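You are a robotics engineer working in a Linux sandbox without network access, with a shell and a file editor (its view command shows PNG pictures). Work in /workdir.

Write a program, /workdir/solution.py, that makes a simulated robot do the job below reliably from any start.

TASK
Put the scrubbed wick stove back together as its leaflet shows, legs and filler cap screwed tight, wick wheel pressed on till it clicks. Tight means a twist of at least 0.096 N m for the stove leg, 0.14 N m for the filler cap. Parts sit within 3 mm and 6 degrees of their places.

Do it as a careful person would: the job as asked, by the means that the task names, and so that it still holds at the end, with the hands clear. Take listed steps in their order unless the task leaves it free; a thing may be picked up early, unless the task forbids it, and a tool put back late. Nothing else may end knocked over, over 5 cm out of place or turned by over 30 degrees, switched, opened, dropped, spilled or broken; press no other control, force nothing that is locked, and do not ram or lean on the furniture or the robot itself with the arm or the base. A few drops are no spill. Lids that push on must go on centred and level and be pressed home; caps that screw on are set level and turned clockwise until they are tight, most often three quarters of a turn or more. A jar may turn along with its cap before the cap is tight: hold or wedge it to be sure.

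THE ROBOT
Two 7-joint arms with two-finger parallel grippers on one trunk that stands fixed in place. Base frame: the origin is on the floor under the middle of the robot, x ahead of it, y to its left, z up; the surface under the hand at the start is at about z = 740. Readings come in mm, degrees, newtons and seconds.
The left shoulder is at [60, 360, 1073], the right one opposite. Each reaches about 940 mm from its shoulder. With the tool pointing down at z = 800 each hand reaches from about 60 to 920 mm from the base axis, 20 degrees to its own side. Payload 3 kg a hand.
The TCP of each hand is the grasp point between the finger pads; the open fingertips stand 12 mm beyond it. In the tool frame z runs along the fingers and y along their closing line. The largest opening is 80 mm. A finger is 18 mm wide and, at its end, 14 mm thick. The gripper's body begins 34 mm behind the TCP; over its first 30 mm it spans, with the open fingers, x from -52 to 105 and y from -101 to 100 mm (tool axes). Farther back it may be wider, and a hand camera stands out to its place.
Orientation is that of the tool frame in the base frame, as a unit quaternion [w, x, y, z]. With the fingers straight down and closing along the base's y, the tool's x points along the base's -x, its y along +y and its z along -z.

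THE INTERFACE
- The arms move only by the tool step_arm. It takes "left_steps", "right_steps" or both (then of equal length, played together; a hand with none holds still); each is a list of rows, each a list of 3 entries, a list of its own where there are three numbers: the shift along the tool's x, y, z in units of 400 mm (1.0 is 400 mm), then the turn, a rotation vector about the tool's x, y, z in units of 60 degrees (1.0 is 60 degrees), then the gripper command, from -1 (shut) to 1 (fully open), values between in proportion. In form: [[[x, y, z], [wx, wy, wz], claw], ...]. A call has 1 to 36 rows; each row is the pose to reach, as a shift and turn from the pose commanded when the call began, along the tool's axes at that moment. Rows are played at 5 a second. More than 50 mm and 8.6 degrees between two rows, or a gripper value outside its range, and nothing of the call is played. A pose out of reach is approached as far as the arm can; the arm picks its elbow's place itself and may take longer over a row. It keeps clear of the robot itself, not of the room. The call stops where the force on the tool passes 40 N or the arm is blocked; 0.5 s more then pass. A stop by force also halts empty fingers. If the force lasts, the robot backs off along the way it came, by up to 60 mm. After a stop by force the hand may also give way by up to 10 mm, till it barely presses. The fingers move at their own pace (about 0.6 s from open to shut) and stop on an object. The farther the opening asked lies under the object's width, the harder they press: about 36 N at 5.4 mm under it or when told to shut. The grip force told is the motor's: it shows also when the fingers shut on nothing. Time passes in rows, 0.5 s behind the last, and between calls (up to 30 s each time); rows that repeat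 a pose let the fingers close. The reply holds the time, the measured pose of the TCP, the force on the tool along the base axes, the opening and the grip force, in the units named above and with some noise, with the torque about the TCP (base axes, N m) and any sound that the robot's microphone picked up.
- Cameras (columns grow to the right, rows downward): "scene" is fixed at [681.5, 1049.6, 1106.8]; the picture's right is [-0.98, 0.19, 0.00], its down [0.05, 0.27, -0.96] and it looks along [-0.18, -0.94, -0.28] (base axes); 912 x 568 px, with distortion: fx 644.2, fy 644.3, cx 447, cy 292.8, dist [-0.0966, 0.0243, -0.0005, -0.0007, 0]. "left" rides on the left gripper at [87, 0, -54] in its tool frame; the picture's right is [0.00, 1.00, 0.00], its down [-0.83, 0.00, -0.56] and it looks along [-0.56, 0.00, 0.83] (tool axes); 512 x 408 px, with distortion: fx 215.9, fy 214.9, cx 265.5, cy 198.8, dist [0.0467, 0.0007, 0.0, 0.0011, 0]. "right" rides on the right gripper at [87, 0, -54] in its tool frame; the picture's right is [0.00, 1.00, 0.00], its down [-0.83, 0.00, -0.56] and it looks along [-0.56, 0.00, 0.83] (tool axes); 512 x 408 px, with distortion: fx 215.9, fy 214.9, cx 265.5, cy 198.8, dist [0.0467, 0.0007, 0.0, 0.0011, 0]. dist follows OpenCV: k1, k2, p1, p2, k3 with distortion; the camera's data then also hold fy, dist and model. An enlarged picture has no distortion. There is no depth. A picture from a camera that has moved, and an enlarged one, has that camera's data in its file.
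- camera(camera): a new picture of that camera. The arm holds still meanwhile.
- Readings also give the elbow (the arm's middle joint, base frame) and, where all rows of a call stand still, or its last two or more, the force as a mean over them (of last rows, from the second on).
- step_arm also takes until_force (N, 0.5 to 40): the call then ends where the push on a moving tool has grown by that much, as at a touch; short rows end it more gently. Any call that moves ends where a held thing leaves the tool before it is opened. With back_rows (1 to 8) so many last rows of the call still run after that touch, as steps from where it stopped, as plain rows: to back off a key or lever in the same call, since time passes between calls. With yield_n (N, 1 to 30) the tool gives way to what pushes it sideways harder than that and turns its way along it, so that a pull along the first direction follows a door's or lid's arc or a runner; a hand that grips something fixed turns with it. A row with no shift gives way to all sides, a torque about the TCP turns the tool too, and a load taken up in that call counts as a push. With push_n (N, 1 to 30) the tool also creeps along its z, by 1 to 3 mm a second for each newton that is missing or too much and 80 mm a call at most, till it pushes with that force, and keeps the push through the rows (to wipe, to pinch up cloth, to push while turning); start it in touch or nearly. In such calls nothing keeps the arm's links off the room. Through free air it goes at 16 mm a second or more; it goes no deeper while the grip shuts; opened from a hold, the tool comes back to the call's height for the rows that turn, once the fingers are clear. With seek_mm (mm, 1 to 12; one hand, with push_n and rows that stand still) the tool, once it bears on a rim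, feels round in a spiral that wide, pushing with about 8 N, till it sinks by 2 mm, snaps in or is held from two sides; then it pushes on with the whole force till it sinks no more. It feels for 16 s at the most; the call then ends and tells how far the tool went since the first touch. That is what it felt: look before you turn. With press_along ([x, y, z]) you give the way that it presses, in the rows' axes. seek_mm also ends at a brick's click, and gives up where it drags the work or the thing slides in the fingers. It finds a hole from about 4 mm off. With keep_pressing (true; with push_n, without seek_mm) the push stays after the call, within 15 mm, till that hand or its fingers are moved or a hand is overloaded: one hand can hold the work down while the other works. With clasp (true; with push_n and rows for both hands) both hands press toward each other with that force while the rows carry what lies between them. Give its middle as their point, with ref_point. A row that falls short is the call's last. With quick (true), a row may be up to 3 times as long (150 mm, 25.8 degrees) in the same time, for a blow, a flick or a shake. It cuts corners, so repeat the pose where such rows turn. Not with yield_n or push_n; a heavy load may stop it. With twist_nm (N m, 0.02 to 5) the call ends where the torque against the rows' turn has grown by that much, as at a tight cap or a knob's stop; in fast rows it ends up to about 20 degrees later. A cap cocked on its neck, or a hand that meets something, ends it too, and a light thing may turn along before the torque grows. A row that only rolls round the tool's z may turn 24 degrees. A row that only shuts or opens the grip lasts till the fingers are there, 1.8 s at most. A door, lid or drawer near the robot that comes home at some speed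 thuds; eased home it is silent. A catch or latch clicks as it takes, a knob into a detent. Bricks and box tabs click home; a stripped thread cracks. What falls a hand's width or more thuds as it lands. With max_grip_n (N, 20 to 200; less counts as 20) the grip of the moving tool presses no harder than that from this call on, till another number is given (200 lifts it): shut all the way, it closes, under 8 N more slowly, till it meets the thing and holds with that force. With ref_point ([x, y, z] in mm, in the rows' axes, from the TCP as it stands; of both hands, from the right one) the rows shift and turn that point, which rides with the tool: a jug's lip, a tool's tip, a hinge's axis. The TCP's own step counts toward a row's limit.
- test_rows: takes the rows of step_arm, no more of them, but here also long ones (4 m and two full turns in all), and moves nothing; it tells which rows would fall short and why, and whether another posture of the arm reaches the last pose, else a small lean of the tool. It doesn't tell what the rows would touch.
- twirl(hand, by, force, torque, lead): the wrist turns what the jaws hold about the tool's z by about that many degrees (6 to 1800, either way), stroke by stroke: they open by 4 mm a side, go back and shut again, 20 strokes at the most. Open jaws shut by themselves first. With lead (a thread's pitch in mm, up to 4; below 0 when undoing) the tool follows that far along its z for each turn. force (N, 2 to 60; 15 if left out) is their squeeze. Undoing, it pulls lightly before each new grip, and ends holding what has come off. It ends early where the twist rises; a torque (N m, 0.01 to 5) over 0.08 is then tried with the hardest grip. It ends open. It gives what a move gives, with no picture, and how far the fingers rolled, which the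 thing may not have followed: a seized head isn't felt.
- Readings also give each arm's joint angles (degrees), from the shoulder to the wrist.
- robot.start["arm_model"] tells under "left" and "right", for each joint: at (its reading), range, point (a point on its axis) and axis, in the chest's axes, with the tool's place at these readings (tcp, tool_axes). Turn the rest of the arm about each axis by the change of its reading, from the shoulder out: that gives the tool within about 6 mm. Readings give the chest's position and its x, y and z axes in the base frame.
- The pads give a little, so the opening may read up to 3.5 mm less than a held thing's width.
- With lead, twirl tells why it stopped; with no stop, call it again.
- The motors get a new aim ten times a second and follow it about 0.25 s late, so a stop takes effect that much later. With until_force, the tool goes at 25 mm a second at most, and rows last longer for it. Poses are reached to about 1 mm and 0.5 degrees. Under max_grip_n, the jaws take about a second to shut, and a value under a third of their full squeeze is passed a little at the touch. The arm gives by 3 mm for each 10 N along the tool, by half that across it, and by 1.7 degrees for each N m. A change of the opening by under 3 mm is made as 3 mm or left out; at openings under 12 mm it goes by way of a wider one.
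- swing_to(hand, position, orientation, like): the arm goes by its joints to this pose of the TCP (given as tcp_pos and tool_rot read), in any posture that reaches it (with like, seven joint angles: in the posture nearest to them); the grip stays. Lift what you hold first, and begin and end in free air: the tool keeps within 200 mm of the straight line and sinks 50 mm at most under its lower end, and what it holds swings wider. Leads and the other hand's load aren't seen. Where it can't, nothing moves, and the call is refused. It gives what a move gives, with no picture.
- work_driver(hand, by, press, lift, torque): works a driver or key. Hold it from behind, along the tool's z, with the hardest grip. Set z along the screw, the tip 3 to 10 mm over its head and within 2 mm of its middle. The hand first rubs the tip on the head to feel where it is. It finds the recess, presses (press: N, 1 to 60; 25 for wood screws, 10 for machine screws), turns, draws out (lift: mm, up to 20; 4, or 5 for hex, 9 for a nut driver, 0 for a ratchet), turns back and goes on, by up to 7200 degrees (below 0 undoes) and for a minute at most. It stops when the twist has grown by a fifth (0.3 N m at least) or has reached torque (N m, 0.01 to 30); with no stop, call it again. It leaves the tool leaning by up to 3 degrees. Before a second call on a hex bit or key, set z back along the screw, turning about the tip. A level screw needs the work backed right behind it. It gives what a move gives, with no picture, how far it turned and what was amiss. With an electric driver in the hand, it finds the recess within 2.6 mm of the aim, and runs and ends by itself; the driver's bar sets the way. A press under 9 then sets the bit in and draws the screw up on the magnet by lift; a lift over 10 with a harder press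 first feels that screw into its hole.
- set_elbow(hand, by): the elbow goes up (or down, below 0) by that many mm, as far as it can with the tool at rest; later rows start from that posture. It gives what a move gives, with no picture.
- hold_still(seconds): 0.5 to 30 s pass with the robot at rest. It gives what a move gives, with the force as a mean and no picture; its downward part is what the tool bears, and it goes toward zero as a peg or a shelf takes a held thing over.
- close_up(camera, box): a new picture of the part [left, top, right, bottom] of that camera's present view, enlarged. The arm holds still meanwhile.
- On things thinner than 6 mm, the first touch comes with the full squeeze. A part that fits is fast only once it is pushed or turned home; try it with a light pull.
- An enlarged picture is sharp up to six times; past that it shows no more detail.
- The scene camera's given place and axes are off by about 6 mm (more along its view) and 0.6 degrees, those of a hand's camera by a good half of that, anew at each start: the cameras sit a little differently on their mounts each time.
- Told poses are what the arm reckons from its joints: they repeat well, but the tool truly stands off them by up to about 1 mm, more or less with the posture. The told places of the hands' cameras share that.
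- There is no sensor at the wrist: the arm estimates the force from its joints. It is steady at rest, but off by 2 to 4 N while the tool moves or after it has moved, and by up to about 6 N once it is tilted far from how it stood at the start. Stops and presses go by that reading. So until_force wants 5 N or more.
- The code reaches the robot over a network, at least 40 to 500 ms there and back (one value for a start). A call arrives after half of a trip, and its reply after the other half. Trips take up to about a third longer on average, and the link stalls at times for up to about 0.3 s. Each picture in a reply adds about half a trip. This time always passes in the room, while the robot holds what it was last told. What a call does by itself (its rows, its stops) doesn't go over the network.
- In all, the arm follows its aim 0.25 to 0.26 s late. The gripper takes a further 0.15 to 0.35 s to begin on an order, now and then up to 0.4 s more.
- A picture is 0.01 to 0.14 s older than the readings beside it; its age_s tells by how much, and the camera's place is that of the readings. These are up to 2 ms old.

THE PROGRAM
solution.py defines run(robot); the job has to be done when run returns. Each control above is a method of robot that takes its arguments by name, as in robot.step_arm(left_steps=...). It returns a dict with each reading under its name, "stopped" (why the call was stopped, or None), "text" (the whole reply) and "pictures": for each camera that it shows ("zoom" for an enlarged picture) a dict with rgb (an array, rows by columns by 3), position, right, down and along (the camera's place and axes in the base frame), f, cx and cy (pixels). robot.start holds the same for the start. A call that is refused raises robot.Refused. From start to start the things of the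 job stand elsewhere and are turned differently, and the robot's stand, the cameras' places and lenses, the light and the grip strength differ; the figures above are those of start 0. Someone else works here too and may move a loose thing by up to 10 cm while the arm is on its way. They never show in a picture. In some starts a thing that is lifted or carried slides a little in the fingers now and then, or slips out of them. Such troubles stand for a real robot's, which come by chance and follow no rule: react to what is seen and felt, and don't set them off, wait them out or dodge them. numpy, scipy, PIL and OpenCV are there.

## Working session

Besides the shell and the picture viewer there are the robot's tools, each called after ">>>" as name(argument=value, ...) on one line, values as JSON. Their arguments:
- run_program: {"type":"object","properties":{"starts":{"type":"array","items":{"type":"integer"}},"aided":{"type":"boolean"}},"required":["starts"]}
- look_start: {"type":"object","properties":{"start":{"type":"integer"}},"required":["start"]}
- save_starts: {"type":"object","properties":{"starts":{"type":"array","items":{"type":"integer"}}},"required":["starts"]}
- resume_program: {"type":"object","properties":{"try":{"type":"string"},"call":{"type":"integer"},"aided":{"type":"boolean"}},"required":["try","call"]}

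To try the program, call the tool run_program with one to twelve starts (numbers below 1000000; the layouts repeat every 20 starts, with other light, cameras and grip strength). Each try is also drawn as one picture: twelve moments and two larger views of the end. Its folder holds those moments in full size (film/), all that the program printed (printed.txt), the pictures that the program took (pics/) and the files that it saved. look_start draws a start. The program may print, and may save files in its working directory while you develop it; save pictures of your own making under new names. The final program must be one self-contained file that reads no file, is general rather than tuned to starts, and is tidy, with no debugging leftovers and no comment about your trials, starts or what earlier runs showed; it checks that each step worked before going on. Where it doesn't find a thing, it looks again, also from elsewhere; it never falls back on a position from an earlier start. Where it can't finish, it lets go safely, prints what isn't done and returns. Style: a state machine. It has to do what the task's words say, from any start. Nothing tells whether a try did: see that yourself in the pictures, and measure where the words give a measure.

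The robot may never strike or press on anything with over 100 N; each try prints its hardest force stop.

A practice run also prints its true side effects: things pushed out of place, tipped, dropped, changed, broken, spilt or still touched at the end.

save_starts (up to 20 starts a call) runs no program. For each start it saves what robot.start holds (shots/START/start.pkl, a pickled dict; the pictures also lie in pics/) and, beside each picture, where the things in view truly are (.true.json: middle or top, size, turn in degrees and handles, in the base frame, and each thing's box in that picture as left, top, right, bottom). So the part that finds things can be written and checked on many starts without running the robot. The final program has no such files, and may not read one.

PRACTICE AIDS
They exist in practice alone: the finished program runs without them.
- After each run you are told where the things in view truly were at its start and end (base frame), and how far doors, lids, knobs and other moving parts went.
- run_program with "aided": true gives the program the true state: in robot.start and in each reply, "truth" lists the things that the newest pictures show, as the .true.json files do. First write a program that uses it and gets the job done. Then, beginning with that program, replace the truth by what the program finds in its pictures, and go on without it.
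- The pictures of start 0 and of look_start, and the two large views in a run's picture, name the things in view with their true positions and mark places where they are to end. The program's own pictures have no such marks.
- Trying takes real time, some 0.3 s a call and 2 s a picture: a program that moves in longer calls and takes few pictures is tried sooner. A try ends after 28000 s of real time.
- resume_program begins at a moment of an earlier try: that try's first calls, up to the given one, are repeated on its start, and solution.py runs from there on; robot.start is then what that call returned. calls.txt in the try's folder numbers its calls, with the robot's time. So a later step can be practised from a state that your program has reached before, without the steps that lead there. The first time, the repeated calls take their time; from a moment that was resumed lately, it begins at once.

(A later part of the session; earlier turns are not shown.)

View /tmp/m.png

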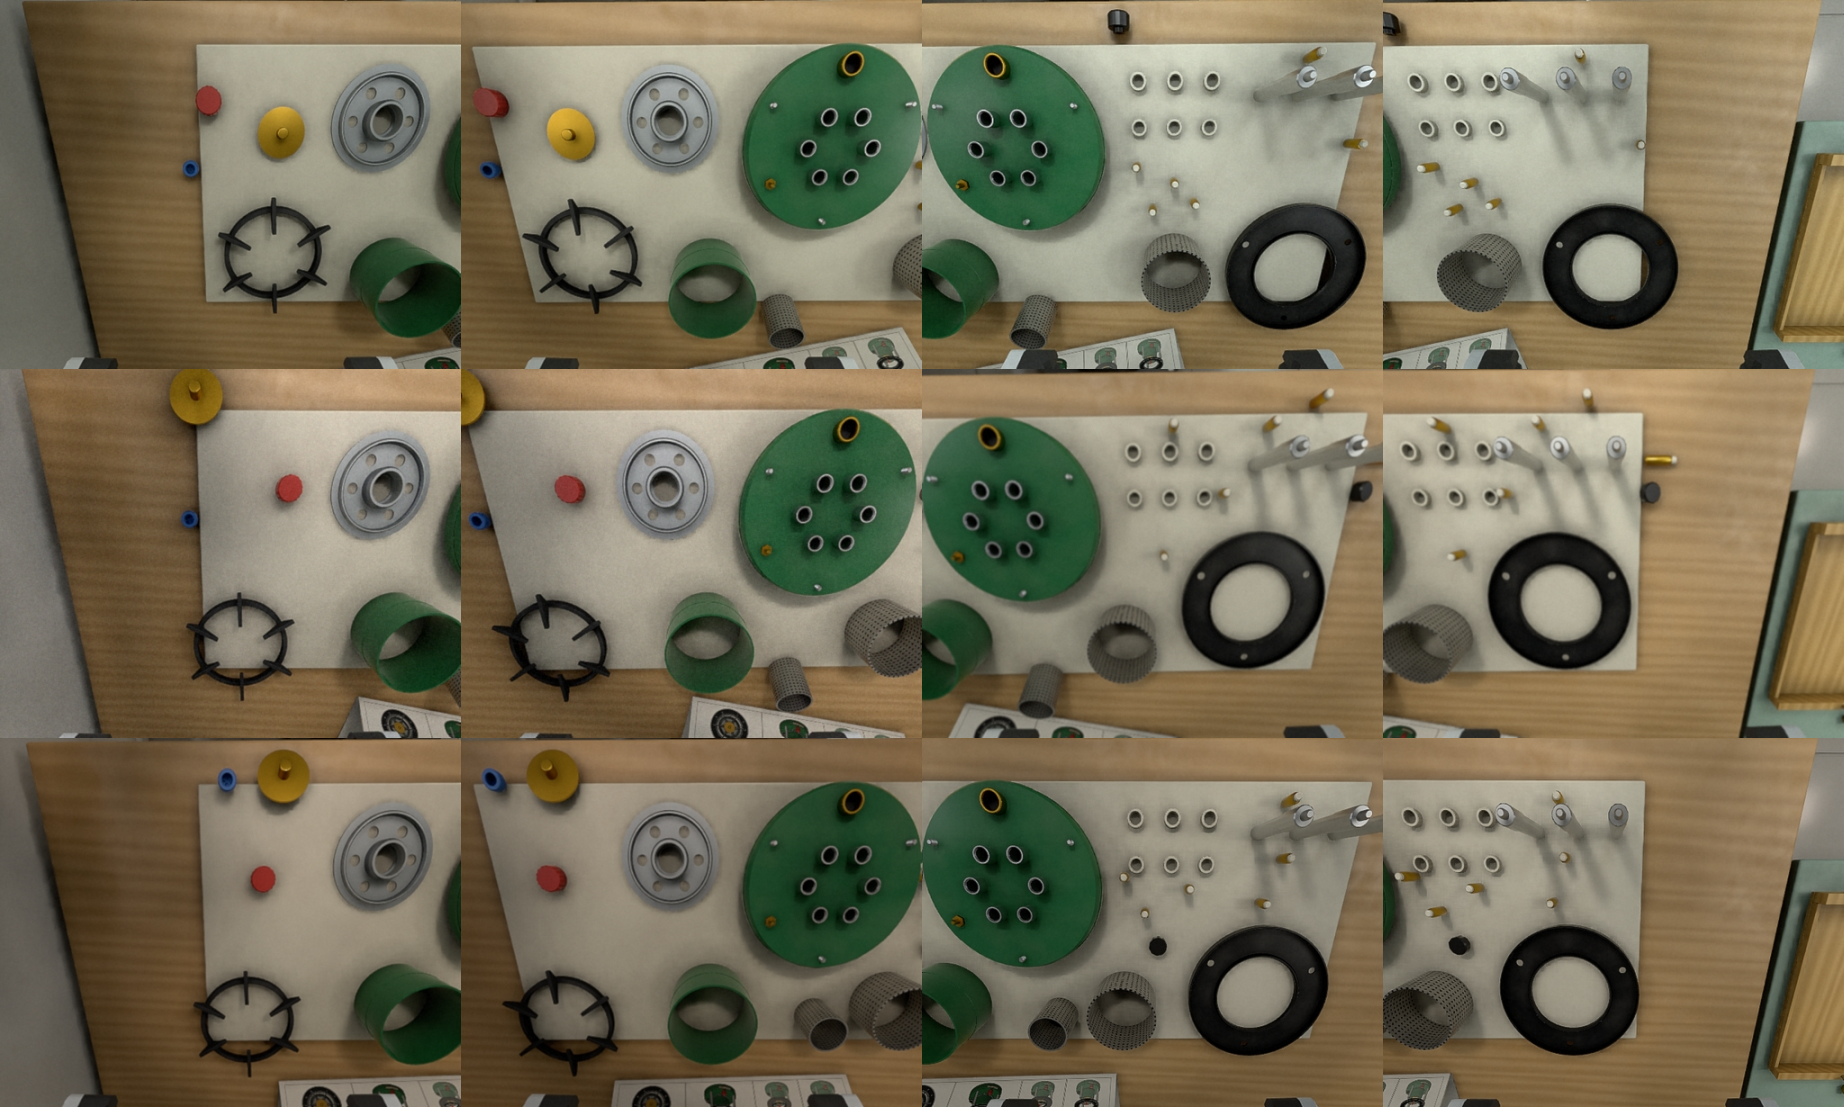

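```bash
cd /workdir && ls src dev runs && wc -l src/*.py && cat src/10_geometry.py src/20_parts.py
```

```text
dev:
base.py
collect.py
d6.pkl
lib.py
m6.pkl
meas.py
mont.py
sv
t1.py
t2.py
t3.py
t4.py
t5.py
t6.py
t7.py
t8.py
t9.py

runs:
002_start1
003_start0
004_start0
005_start0
006_start0
007_start0
007_start5
008_start1
008_start10
008_start2
008_start3
008_start4
008_start6
008_start7
008_start8
008_start9
009_start11
009_start12
009_start13
009_start14
009_start15
009_start16
009_start17
009_start18
009_start19

src:
10_geometry.py
20_parts.py
30_vision.py
40_arm.py
   95 src/10_geometry.py
   83 src/20_parts.py
  199 src/30_vision.py
   81 src/40_arm.py
  458 total
"""Reassembles a wick stove in the order of its leaflet.

Each hand camera is calibrated on the tank.  A state machine then takes the parts one by one:
find, pick, measure in the hand, seat, fasten, verify.  All parts are bodies of revolution, so one
model (a few tubes and their edges) serves for finding, measuring and collision checks.
Units are mm, degrees and newtons; poses are 4 x 4 matrices in the base frame.
"""
from dataclasses import dataclass, field
from enum import Enum, auto
from itertools import product

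import cv2
import numpy as np
from scipy import ndimage, signal
from scipy.spatial.transform import Rotation

# ------------------------------------------------------------------------------------- geometry

EX, EY, EZ = np.eye(3)


def unit(v):
    return np.asarray(v, float) / (np.linalg.norm(v) + 1e-12)


def pose(shift=(0, 0, 0), turn=(0, 0, 0)):
    """Pose from a position and a rotation vector."""
    T = np.eye(4)
    T[:3, :3] = cv2.Rodrigues(np.radians(np.asarray(turn, float)))[0]
    T[:3, 3] = shift
    return T


def spin(angle):
    return pose(turn=EZ * angle)


def inverse(T):
    out = np.eye(4)
    out[:3, :3] = T[:3, :3].T
    out[:3, 3] = -T[:3, :3].T @ T[:3, 3]
    return out


def apply(T, points):
    return np.asarray(points, float) @ T[:3, :3].T + T[:3, 3]


def turn_of(T):
    return Rotation.from_matrix(T[:3, :3]).as_rotvec(degrees=True)


def raised(T, height):
    return pose(EZ * height) @ T


def placed(T, position):
    out = T.copy()
    out[:3, 3] = position
    return out


def turned(T, turn, about):
    """T turned by a rotation vector of the base frame about a point."""
    return pose(about, turn) @ pose(-np.asarray(about, float)) @ T


def swing(a, b):
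    """The shortest rotation vector that takes direction a to direction b."""
    normal = np.cross(a, b)
    if np.linalg.norm(normal) < 1e-6:
        normal = np.cross(a, EX if abs(a[0]) < 0.9 else EY)
    return unit(normal) * angle_between(a, b)


def angle_between(a, b):
    return float(np.degrees(np.arccos(np.clip(unit(a) @ unit(b), -1, 1))))


def heading(v):
    return float(np.degrees(np.arctan2(v[1], v[0])))


def wrap(angle, period=360):
    return (angle + period / 2) % period - period / 2


def polar(radius, angle):
    return radius * np.cos(np.radians(angle)), radius * np.sin(np.radians(angle))


def hand_pose(position, yaw=0.0, pitch=0.0):
    """Fingers down and camera toward the robot, then pitched (above 0 lifts the camera) and yawed."""
    return pose(position, EZ * yaw) @ pose(turn=EY * (180 + pitch))


# ---------------------------------------------------------------------------------------- parts


@dataclass
class Shape:
    """A body in its own frame: origin in the middle of its foot, z along its axis."""
    tubes: list                                 # solid: x, y, bottom, top, inner and outer radius
    rings: list                                 # circular edges: x, y, z, radius
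    walls: list = field(default_factory=list)   # cylinder outlines: x, y, bottom, top, radius
    lines: list = field(default_factory=list)   # straight edges: two end points

    def __post_init__(self):
        self.tubes = np.array(self.tubes, float)
        self.height = self.tubes[:, 3].max()
        self.radius = (np.hypot(self.tubes[:, 0], self.tubes[:, 1]) + self.tubes[:, 5]).max()
        points, tangents = [], []
        for x, y, z, r in self.rings:
            a = np.linspace(0, 2 * np.pi, int(np.clip(2 * r + 20, 24, 120)), endpoint=False)
            points.append(np.stack([x + r * np.cos(a), y + r * np.sin(a), z + 0 * a], 1))
            tangents.append(np.stack([-np.sin(a), np.cos(a), 0 * a], 1))
        for a, b in self.lines:
            points.append(np.linspace(a, b, 10))
            tangents.append(np.tile(unit(np.subtract(b, a)), (10, 1)))
        self.points, self.tangents = np.vstack(points), np.vstack(tangents)

    def edges(self, eye):
        """Points and tangents of the edges that can be seen from eye."""
        points, tangents = [self.points], [self.tangents]
        for x, y, z0, z1, r in self.walls:
            reach = np.hypot(eye[0] - x, eye[1] - y)
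            if reach > r * 1.05:
                z = np.linspace(z0, z1, int(np.clip((z1 - z0) / 2, 4, 20)))
                for side in (-1, 1):
                    dx, dy = polar(r, heading(eye[:2] - (x, y)) + side * np.degrees(np.arccos(r / reach)))
                    points.append(np.stack([x + dx + 0 * z, y + dy + 0 * z, z], 1))
                    tangents.append(np.tile(EZ, (len(z), 1)))
        points, tangents = np.vstack(points), np.vstack(tangents)
        seen = ~self.hides(points, eye)
        return points[seen], tangents[seen]

    def hides(self, points, eye, skin=0.3):
        """Whether the body lies between each point and eye."""
        x, y, z0, z1, inner, outer = self.tubes.T[:, :, None]
        dx, dy, dz = (eye - points).T
        dz = np.where(abs(dz) < 1e-6, 1e-6, dz)
        px, py = points[:, 0] - x, points[:, 1] - y
        enter, leave = (z0 + skin - points[:, 2]) / dz, (z1 - skin - points[:, 2]) / dz
        t0, t1 = np.clip(np.minimum(enter, leave), 0, 1), np.clip(np.maximum(enter, leave), 0, 1)
        nearest = np.clip(-(px * dx + py * dy) / (dx * dx + dy * dy + 1e-9), t0, t1)
        r0, r1, least = (np.hypot(px + t * dx, py + t * dy) for t in (t0, t1, nearest))
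        meets_wall = (np.maximum(r0, r1) > inner + skin) | (inner == 0)
        return ((t1 > t0) & (least < outer - skin) & meets_wall).any(0)

    def distance(self, points):
        """Signed distance of each point from the body."""
        x, y, z0, z1, inner, outer = self.tubes.T[:, :, None]
        r = np.hypot(points[:, 0] - x, points[:, 1] - y)
        across = np.maximum(r - outer, np.where(inner > 0, inner - r, -outer))
        along = np.maximum(z0 - points[:, 2], points[:, 2] - z1)
        outside = np.hypot(np.maximum(across, 0), np.maximum(along, 0))
        return (outside + np.minimum(np.maximum(across, along), 0)).min(0)


def sleeve_shape(inner, outer, height):
    return Shape(tubes=[(0, 0, 0, height, inner, outer)],
                 rings=[(0, 0, z, r) for z in (0, height) for r in (inner, outer)],
                 walls=[(0, 0, 2, height - 2, outer)])


MAT_THICKNESS = 10.0
TANK_TOP = 52.0
WICK_TUBES = [polar(37, 30 + 60 * k) for k in range(6)]
STUDS = [polar(90, 120 * k) for k in range(3)]
NECK = polar(83, 180)
SPINDLE = polar(84, -60)

TANK = Shape(
    tubes=[(0, 0, 0, TANK_TOP - 3, 0, 104.5), (0, 0, 0, TANK_TOP, 0, 100), (*NECK, TANK_TOP, 66, 8.5, 11),
           (*SPINDLE, TANK_TOP, 67, 0, 3)]
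    + [(*c, TANK_TOP, 72, 6.5, 9.15) for c in WICK_TUBES] + [(*c, TANK_TOP, 63, 0, 2.8) for c in STUDS],
    rings=[(*NECK, 66.1, 10.95)] + [(*c, 72, 9.15) for c in WICK_TUBES])
```

```bash
cd /workdir && cat src/30_vision.py src/40_arm.py dev/collect.py dev/lib.py
```

```text
# --------------------------------------------------------------------------------------- vision


class View:
    """A picture without distortion, and the pose of the hand that took it."""

    def __init__(self, picture, tool, mount, opening):
        self.rgb = picture["rgb"]
        self.smooth = cv2.GaussianBlur(self.rgb.astype(np.float32), (0, 0), 0.8)
        self.focal, self.centre = picture["f"], np.array([picture["cx"], picture["cy"]])
        self.tool, self.mount, self.opening = tool, mount, opening

    @property
    def camera(self):
        return self.tool @ self.mount

    @property
    def eye(self):
        return self.camera[:3, 3]

    def project(self, points):
        q = apply(inverse(self.camera), points)
        return self.focal * q[..., :2] / np.maximum(q[..., 2:], 1) + self.centre

    def ray(self, pixel):
        return unit(self.camera[:3, :3] @ np.append((np.asarray(pixel) - self.centre) / self.focal, 1))

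    def on_plane(self, pixel, z):
        ray = self.ray(pixel)
        return self.eye + ray * (z - self.eye[2]) / ray[2]

    def pixels_per_mm(self, point):
        return self.focal / max(apply(inverse(self.camera), point)[2], 1)

    def inside(self, pixels, margin=3):
        size = np.array(self.rgb.shape[1::-1])
        return ((pixels >= margin) & (pixels <= size - 1 - margin)).all(-1)

    def outline(self, shape, T, screens=()):
        """Visible edge points of a shape at T: in its own frame, in pixels, and their normals."""
        own, tangents = shape.edges(apply(inverse(T), self.eye))
        points = apply(T, own)
        pixels = self.project(points)
        along = self.project(points + 0.1 * tangents @ T[:3, :3].T) - pixels
        normals = along[:, ::-1] * (1, -1) / (np.linalg.norm(along, axis=1, keepdims=True) + 1e-9)
        seen = self.inside(pixels) & ~behind_fingers(self, points)
        for other, at in screens:
            seen &= ~other.hides(apply(inverse(at), points), apply(inverse(at), self.eye))
        return own[seen], pixels[seen], normals[seen]

    def sample(self, image, pixels):
        pixels = pixels.astype(np.float32)
        return cv2.remap(image, pixels[..., 0], pixels[..., 1], cv2.INTER_LINEAR,
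                         borderMode=cv2.BORDER_REPLICATE)


def finger_boxes(opening):
    """Opposite corners of the boxes that make up the two fingers, in the tool frame."""
    layers = [(9, 0, 14, -7, 12), (9.5, 6, 19, -13, -7), (10, 10, 23, -19, -13), (10.5, 11, 26, -34, -19)]
    return [((-half, min(ys), z0), (half, max(ys), z1))
            for half, inner, outer, z0, z1 in layers for side in (-1, 1)
            for ys in [(side * (opening / 2 + inner), side * (opening / 2 + outer))]]


def behind_fingers(view, points, margin=1.2):
    """Whether the fingers of the hand that took the view cover each point."""
    boxes = np.array(finger_boxes(view.opening))
    eye = view.mount[:3, 3]
    rays = apply(inverse(view.tool), points) - eye
    rays = np.where(abs(rays) < 1e-6, 1e-6, rays)
    a, b = (boxes[:, :1] - margin - eye) / rays, (boxes[:, 1:] + margin - eye) / rays
    enter, leave = np.minimum(a, b).max(2), np.maximum(a, b).min(2)
    return ((enter < leave) & (enter < 1.05)).any(0)


def match_edges(view, shape, T, reach, screens=()):
    """For each model edge point, the picture's edge within reach pixels along its normal."""
    own, pixels, normals = view.outline(shape, T, screens)
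    if len(own) == 0:
        return own, pixels, normals, np.zeros(0), np.zeros(0)
    steps = np.arange(-reach - 1, reach + 1.01, 0.5)
    across = pixels[:, None] + normals[:, None] * steps[:, None]
    along = (normals[:, ::-1] * (-1, 1))[:, None]
    profile = sum(view.sample(view.smooth, across + k * along) for k in (-1.5, 0, 1.5)) / 3
    slope = np.linalg.norm(profile[:, 2:] - profile[:, :-2], axis=2)
    peak = (slope[:, 1:-1] >= slope[:, 2:]) & (slope[:, 1:-1] > slope[:, :-2])
    merit = peak * np.sqrt(slope[:, 1:-1]) * np.exp(-0.5 * (steps[2:-2] / (0.6 * reach)) ** 2)
    best, rows = merit.argmax(1) + 1, np.arange(len(own))
    before, strength, after = slope[rows, best - 1], slope[rows, best], slope[rows, best + 1]
    fraction = np.clip(0.5 * (before - after) / np.minimum(before - 2 * strength + after, -1e-6), -0.5, 0.5)
    offset = steps[best + 1] + 0.5 * fraction
    return own, pixels + normals * offset[:, None], normals, offset, strength * (merit.max(1) > 0)


def edge_equations(view, T, match, tolerance):
    """Misses in pixels, their weights, the points, and how the misses grow as the points move."""
    own, found, normals, _, strength = match
    points = apply(T, own)
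    q = apply(inverse(view.camera), points)
    miss = ((view.project(points) - found) * normals).sum(1)
    slope = np.column_stack([normals, -(normals * q[:, :2]).sum(1) / q[:, 2]]) * view.focal / q[:, 2:]
    weight = np.clip((strength - 1.5) / 5, 0, 1) / (1 + (miss / tolerance) ** 2)
    return miss, weight, points, slope @ view.camera[:3, :3].T


def twist_columns(points, slope, frame):
    """Derivatives of the misses by a shift along and a turn about the axes of a frame."""
    R = frame[:3, :3]
    return np.hstack([slope @ R, np.radians(np.cross(points - frame[:3, 3], slope) @ R)])


def fit(views, shape, T, spread, reach=3.0, frame=None, screens=()):
    """Refines a pose on the edges in the views, from up to reach mm away.

    spread tells how far the pose may be off: along, then about the axes of the frame.
    """
    middle = apply(T, EZ * shape.height / 2)
    frame = pose(middle) if frame is None else frame
    prior = np.diag(1 / np.maximum(spread, 1e-3) ** 2)
    twist, start = np.zeros(6), T
    scale = [view.pixels_per_mm(middle) for view in views]
    for share in (1, 0.7, 0.5, 0.3, 0.15, 0):
        reaches = [np.clip(share * reach * s, 2, 30) for s in scale]
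        matches = [match_edges(view, shape, T, r, screens) for view, r in zip(views, reaches)]
        for _ in range(3):
            H, g = prior.copy(), prior @ twist
            for view, match, r in zip(views, matches, reaches):
                miss, weight, points, slope = edge_equations(view, T, match, max(0.6, r / 4))
                J = twist_columns(points, slope, frame)
                H += 0.2 * (J.T * weight) @ J
                g += 0.2 * (J.T * weight) @ miss
            twist -= np.linalg.solve(H, g)
            T = frame @ pose(twist[:3], twist[3:]) @ inverse(frame) @ start
    return T


def support(views, shape, T, screens=()):
    """The share of the shape's visible edges that the views confirm."""
    matches = [match_edges(view, shape, T, 2.5, screens) for view in views]
    votes = np.concatenate([np.clip((m[4] - 1.5) / 3, 0, 1) * (abs(m[3]) < 1.3) for m in matches])
    return votes.mean() if len(votes) >= 20 else 0.0


def slide(view, shape, T, reach, screens=()):
    """The level shift of T, within reach mm, that lays its outline best on the picture's edges."""
    own, pixels, normals = view.outline(shape, T, screens)
    if len(own) < 20:
        return T, 0.0
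    keep = slice(None, None, max(1, len(own) // 150))
    points, normals = apply(T, own[keep]), normals[keep]
    step = max(1.5 / view.pixels_per_mm(points.mean(0)), reach / 30)
    blurred = cv2.GaussianBlur(view.smooth, (0, 0), 0.5 * step * view.pixels_per_mm(points.mean(0)))
    line = np.arange(-reach, reach + step / 2, step)
    shifts = np.array([(x, y, 0) for x in line for y in line])
    pixels = view.project(points + shifts[:, None])
    contrast = np.linalg.norm(view.sample(blurred, pixels + normals) - view.sample(blurred, pixels - normals), axis=2)
    merit = (np.sqrt(np.minimum(contrast, 40)) * view.inside(pixels)).mean(1)
    return pose(shifts[merit.argmax()]) @ T, merit.max()


def calibrate_mount(views, poses):
    """The camera's mount and the tank's pose that reconcile the tank poses fitted view by view."""
    matches = [match_edges(view, TANK, T, 2) for view, T in zip(views, poses)]
    tank = pose(poses[0][:3, 3], EZ * heading(poses[0][:3, 0]))
    mount, drift = views[0].mount, np.zeros(12)
    prior = np.diag(1 / np.array([50, 50, 50, 0.01, 0.01, 10, 4, 4, 4, 0.4, 0.4, 0.4]) ** 2)
    for tolerance in (30, 10, 3, 1, 0.6, 0.6):
        H, g = prior.copy(), prior @ drift
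        for view, match in zip(views, matches):
            miss, weight, points, slope = edge_equations(view, tank, match, tolerance)
            J = np.hstack([twist_columns(points, slope, tank), -twist_columns(points, slope, view.camera)])
            H += 0.05 * (J.T * weight) @ J
            g += 0.05 * (J.T * weight) @ miss
        change = -np.linalg.solve(H, g)
        drift += change
        tank, mount = tank @ pose(change[:3], change[3:6]), mount @ pose(change[6:9], change[9:])
        for view in views:
            view.mount = mount
    return mount, tank


def plan_view(view, image, z, corner, size, step):
    """The image as it lies on the level plane at z: rows run along x, columns along y."""
    x, y = np.meshgrid(*(corner[k] + step * np.arange(int(size[k] / step)) for k in (0, 1)), indexing="ij")
    pixels = view.project(np.stack([x, y, np.full(x.shape, z)], -1))
    return view.sample(image, pixels), view.inside(pixels, 1)


def rough_tank(view, z):
    """Middle of the largest green disc at height z, or None where there is none of the tank's size."""
    corner, step = view.eye[:2] - (400, 600), 3.0
    plan, seen = plan_view(view, view.smooth, z, corner, (900, 1200), step)
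    green = (plan[..., 1] > 1.25 * plan[..., 0] + 3) & (plan[..., 1] > 1.1 * plan[..., 2]) & seen
    depth = ndimage.distance_transform_edt(ndimage.binary_fill_holes(ndimage.binary_closing(green))) * step
    if depth.max() < 85:
        return None
    return np.append(corner + step * np.array(np.unravel_index(depth.argmax(), depth.shape)), z)


# ------------------------------------------------------------------------------------------ arm


class Trouble(Exception):
    """A step did not go as it should."""


class Arm:
    """One arm with its gripper and its camera."""

    def __init__(self, robot, side):
        self.robot, self.side = robot, side
        self.sign = 1 if side == "left" else -1
        self.read(robot.start)
        self.lens = robot.start["pictures"][side]
        along = unit([-0.5616, 0, 0.8274])
        self.told_mount = pose((87, 0, -54))
        self.told_mount[:3, :3] = np.column_stack([EY, np.cross(along, EY), along])
        self.mount = self.told_mount
        self.claw = 1.0

    def read(self, reply):
        w, x, y, z = reply[self.side + "_tool_rot"]
        self.tool = pose(reply[self.side + "_tcp_pos"], Rotation.from_quat([x, y, z, w]).as_rotvec(degrees=True))
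        self.opening = reply[self.side + "_gripper_width"]
        self.force = np.array(reply[self.side + "_contact_force"])
        self.joints = np.array(reply[self.side + "_joint angles"])
        self.reply = reply
        return reply

    def play(self, poses, **options):
        """Runs through poses, one row each; returns why the call was stopped, or None."""
        for first in range(0, len(poses), 36):
            steps = [inverse(self.tool) @ T for T in poses[first:first + 36]]
            rows = [[(s[:3, 3] / 400).tolist(), (turn_of(s) / 60).tolist(), self.claw] for s in steps]
            reply = self.read(self.robot.step_arm(**{self.side + "_steps": rows}, **options))
            if reply["stopped"]:
                return reply["stopped"]
        return None

    def go(self, goal, pace=35.0):
        step = inverse(self.tool) @ goal
        n = int(max(np.linalg.norm(step[:3, 3]) / pace, np.linalg.norm(turn_of(step)) / 7)) + 1
        return self.play([self.tool @ pose(step[:3, 3] * k / n, turn_of(step) * k / n) for k in range(1, n + 1)] + [goal])

    def aimed(self, point, distance, yaw, pitch):
        """The tool pose that puts the point in the middle of the picture."""
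        T = hand_pose((0, 0, 0), yaw, pitch)
        return placed(T, point - apply(T @ self.mount, EZ * distance))

    def shoot(self, box):
        height, width = self.lens["rgb"].shape[:2]
        box = np.clip(np.round(box), 0, (width, height, width, height)).astype(int).tolist()
        reply = self.robot.close_up(camera=self.side, box=box)
        if self.side + "_tcp_pos" in reply:
            self.read(reply)
        picture = reply["pictures"]["zoom"]
        axes = np.column_stack([picture["right"], picture["down"], picture["along"]])
        tool = self.tool.copy()
        tool[:3, :3] = Rotation.from_matrix(axes @ self.told_mount[:3, :3].T).as_matrix()
        return View(picture, tool, self.mount, self.opening)

    def overview(self):
        """The widest picture that the fingers stay out of."""
        f, cx, cy = self.lens["f"], self.lens["cx"], self.lens["cy"]
        return self.shoot((cx - 0.78 * f, cy - 0.92 * f, cx + 0.78 * f, cy + 0.32 * f))

    def look(self, points, margin):
        """An enlarged picture that holds the points and margin mm around them."""
        q = apply(inverse(self.tool @ self.mount), np.atleast_2d(points))
        flat = q[:, :2] / np.maximum(q[:, 2:], 10)
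        flat *= 1 + self.lens["dist"][0] * (flat ** 2).sum(1, keepdims=True)
        pixels = self.lens["f"] * flat + (self.lens["cx"], self.lens["cy"])
        border = margin * self.lens["f"] / np.maximum(q[:, 2:], 10)
        size = np.array(self.lens["rgb"].shape[1::-1])
        low, high = np.clip((pixels - border).min(0), 0, size), np.clip((pixels + border).max(0), 0, size)
        half = size * max(((high - low) / size).max(), 1 / 6) / 2
        middle = np.clip((low + high) / 2, half, size - half)
        return self.shoot(np.concatenate([middle - half, middle + half]))

import pickle
CALIBRATION_POSES = [(0, 30, 300), (-70, 5, 270), (0, -15, 280), (50, 15, 260)]
def run(robot):
    arms=[Arm(robot,'left'),Arm(robot,'right')]; out={}
    for a in arms:
        a.go(raised(a.tool,1120-a.tool[2,3])); a.go(hand_pose((480,a.sign*400,1120)))
    a=arms[0]; a.go(hand_pose((560,150,1130),0,12))
    v=a.overview(); c=rough_tank(v,802); print('rough',c); out['first']=[v]
    print(robot.close_up(camera='left',box=[0,0,512,408]).keys())
    for a in arms:
        views=[];poses=[];T=None
        for yaw,pitch,d in CALIBRATION_POSES:
            a.go(a.aimed(c,d,yaw*a.sign,pitch)); v=a.look(c+EZ*10,95)
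            if T is None:
                T=max((slide(v,TANK,pose(c-EZ*52,EZ*y),22) for y in range(0,60,8)),key=lambda s:s[1])[0]
                T=fit([v],TANK,T,(5,5,5,.1,.1,5),3)
                T=max((T@spin(60*k) for k in range(6)),key=lambda T:support([v],TANK,T))
            P=fit([v],TANK,slide(v,TANK,T,14)[0],(5,5,8,.5,.5,2),2)
            views.append(v);poses.append(P)
        a.mount,T=calibrate_mount(views,poses)
        d=inverse(a.told_mount)@a.mount
        print(a.side,T[:3,3].round(2),round(heading(T[:3,0]),2),d[:3,3].round(1),turn_of(d).round(2),[round(support([v],TANK,T),2) for v in views])
        out['cal'+a.side]=views; out['tank'+a.side]=T; c=apply(T,EZ*52)
        out['survey'+a.side]=[]
        for y in (170,400):
            H=hand_pose((0,0,0),0,10); a.go(placed(H,T[:3,3]+(-15,a.sign*y,450)-apply(H@a.mount,(0,0,0))))
            out['survey'+a.side].append(a.overview())
        a.go(hand_pose((450,a.sign*480,1120)))
    pickle.dump({k:[dict(rgb=v.rgb,f=v.focal,cx=v.centre[0],cy=v.centre[1],tool=v.tool,mount=v.mount,opening=v.opening) for v in x] if isinstance(x,list) else x for k,x in out.items()},open('data.pkl','wb'))
import glob,pickle,json,sys,time
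from PIL import Image
for f in sorted(glob.glob('/workdir/src/*.py')): exec(compile(open(f).read(),f,'exec'))
np.set_printoptions(precision=2,suppress=True,linewidth=170)
def mkview(d): return View(d,d['tool'],d['mount'],d['opening'])
def load(s):
    D=pickle.load(open(f'/workdir/dev/sv/{s}.pkl','rb'))
    return {k:[mkview(d) for d in x] if isinstance(x,list) else x for k,x in D.items()}
def truth(s): return json.load(open(f'/workdir/shots/{s}/pics/000_scene.true.json'))['things']
def grid(ims,cols,out='/tmp/m.png',sc=1):
    ims=[cv2.resize(np.ascontiguousarray(i),None,fx=sc,fy=sc,interpolation=cv2.INTER_AREA if sc<1 else cv2.INTER_CUBIC) for i in ims]
    h=max(i.shape[0] for i in ims); w=max(i.shape[1] for i in ims)
    W=np.zeros((h*((len(ims)+cols-1)//cols),w*min(cols,len(ims)),3),np.uint8)
    for k,i in enumerate(ims):
        if i.ndim==2: i=np.dstack([i]*3)
        W[(k//cols)*h:(k//cols)*h+i.shape[0],(k%cols)*w:(k%cols)*w+i.shape[1]]=i
    Image.fromarray(W).save(out)
def overlay(v,items,im=None):
    im=v.rgb.copy() if im is None else im
    for shape,T in items:
        for u in v.outline(shape,T)[1]: cv2.circle(im,(int(u[0]*8),int(u[1]*8)),5,(255,0,255),-1,cv2.LINE_AA,3)
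    return im
```

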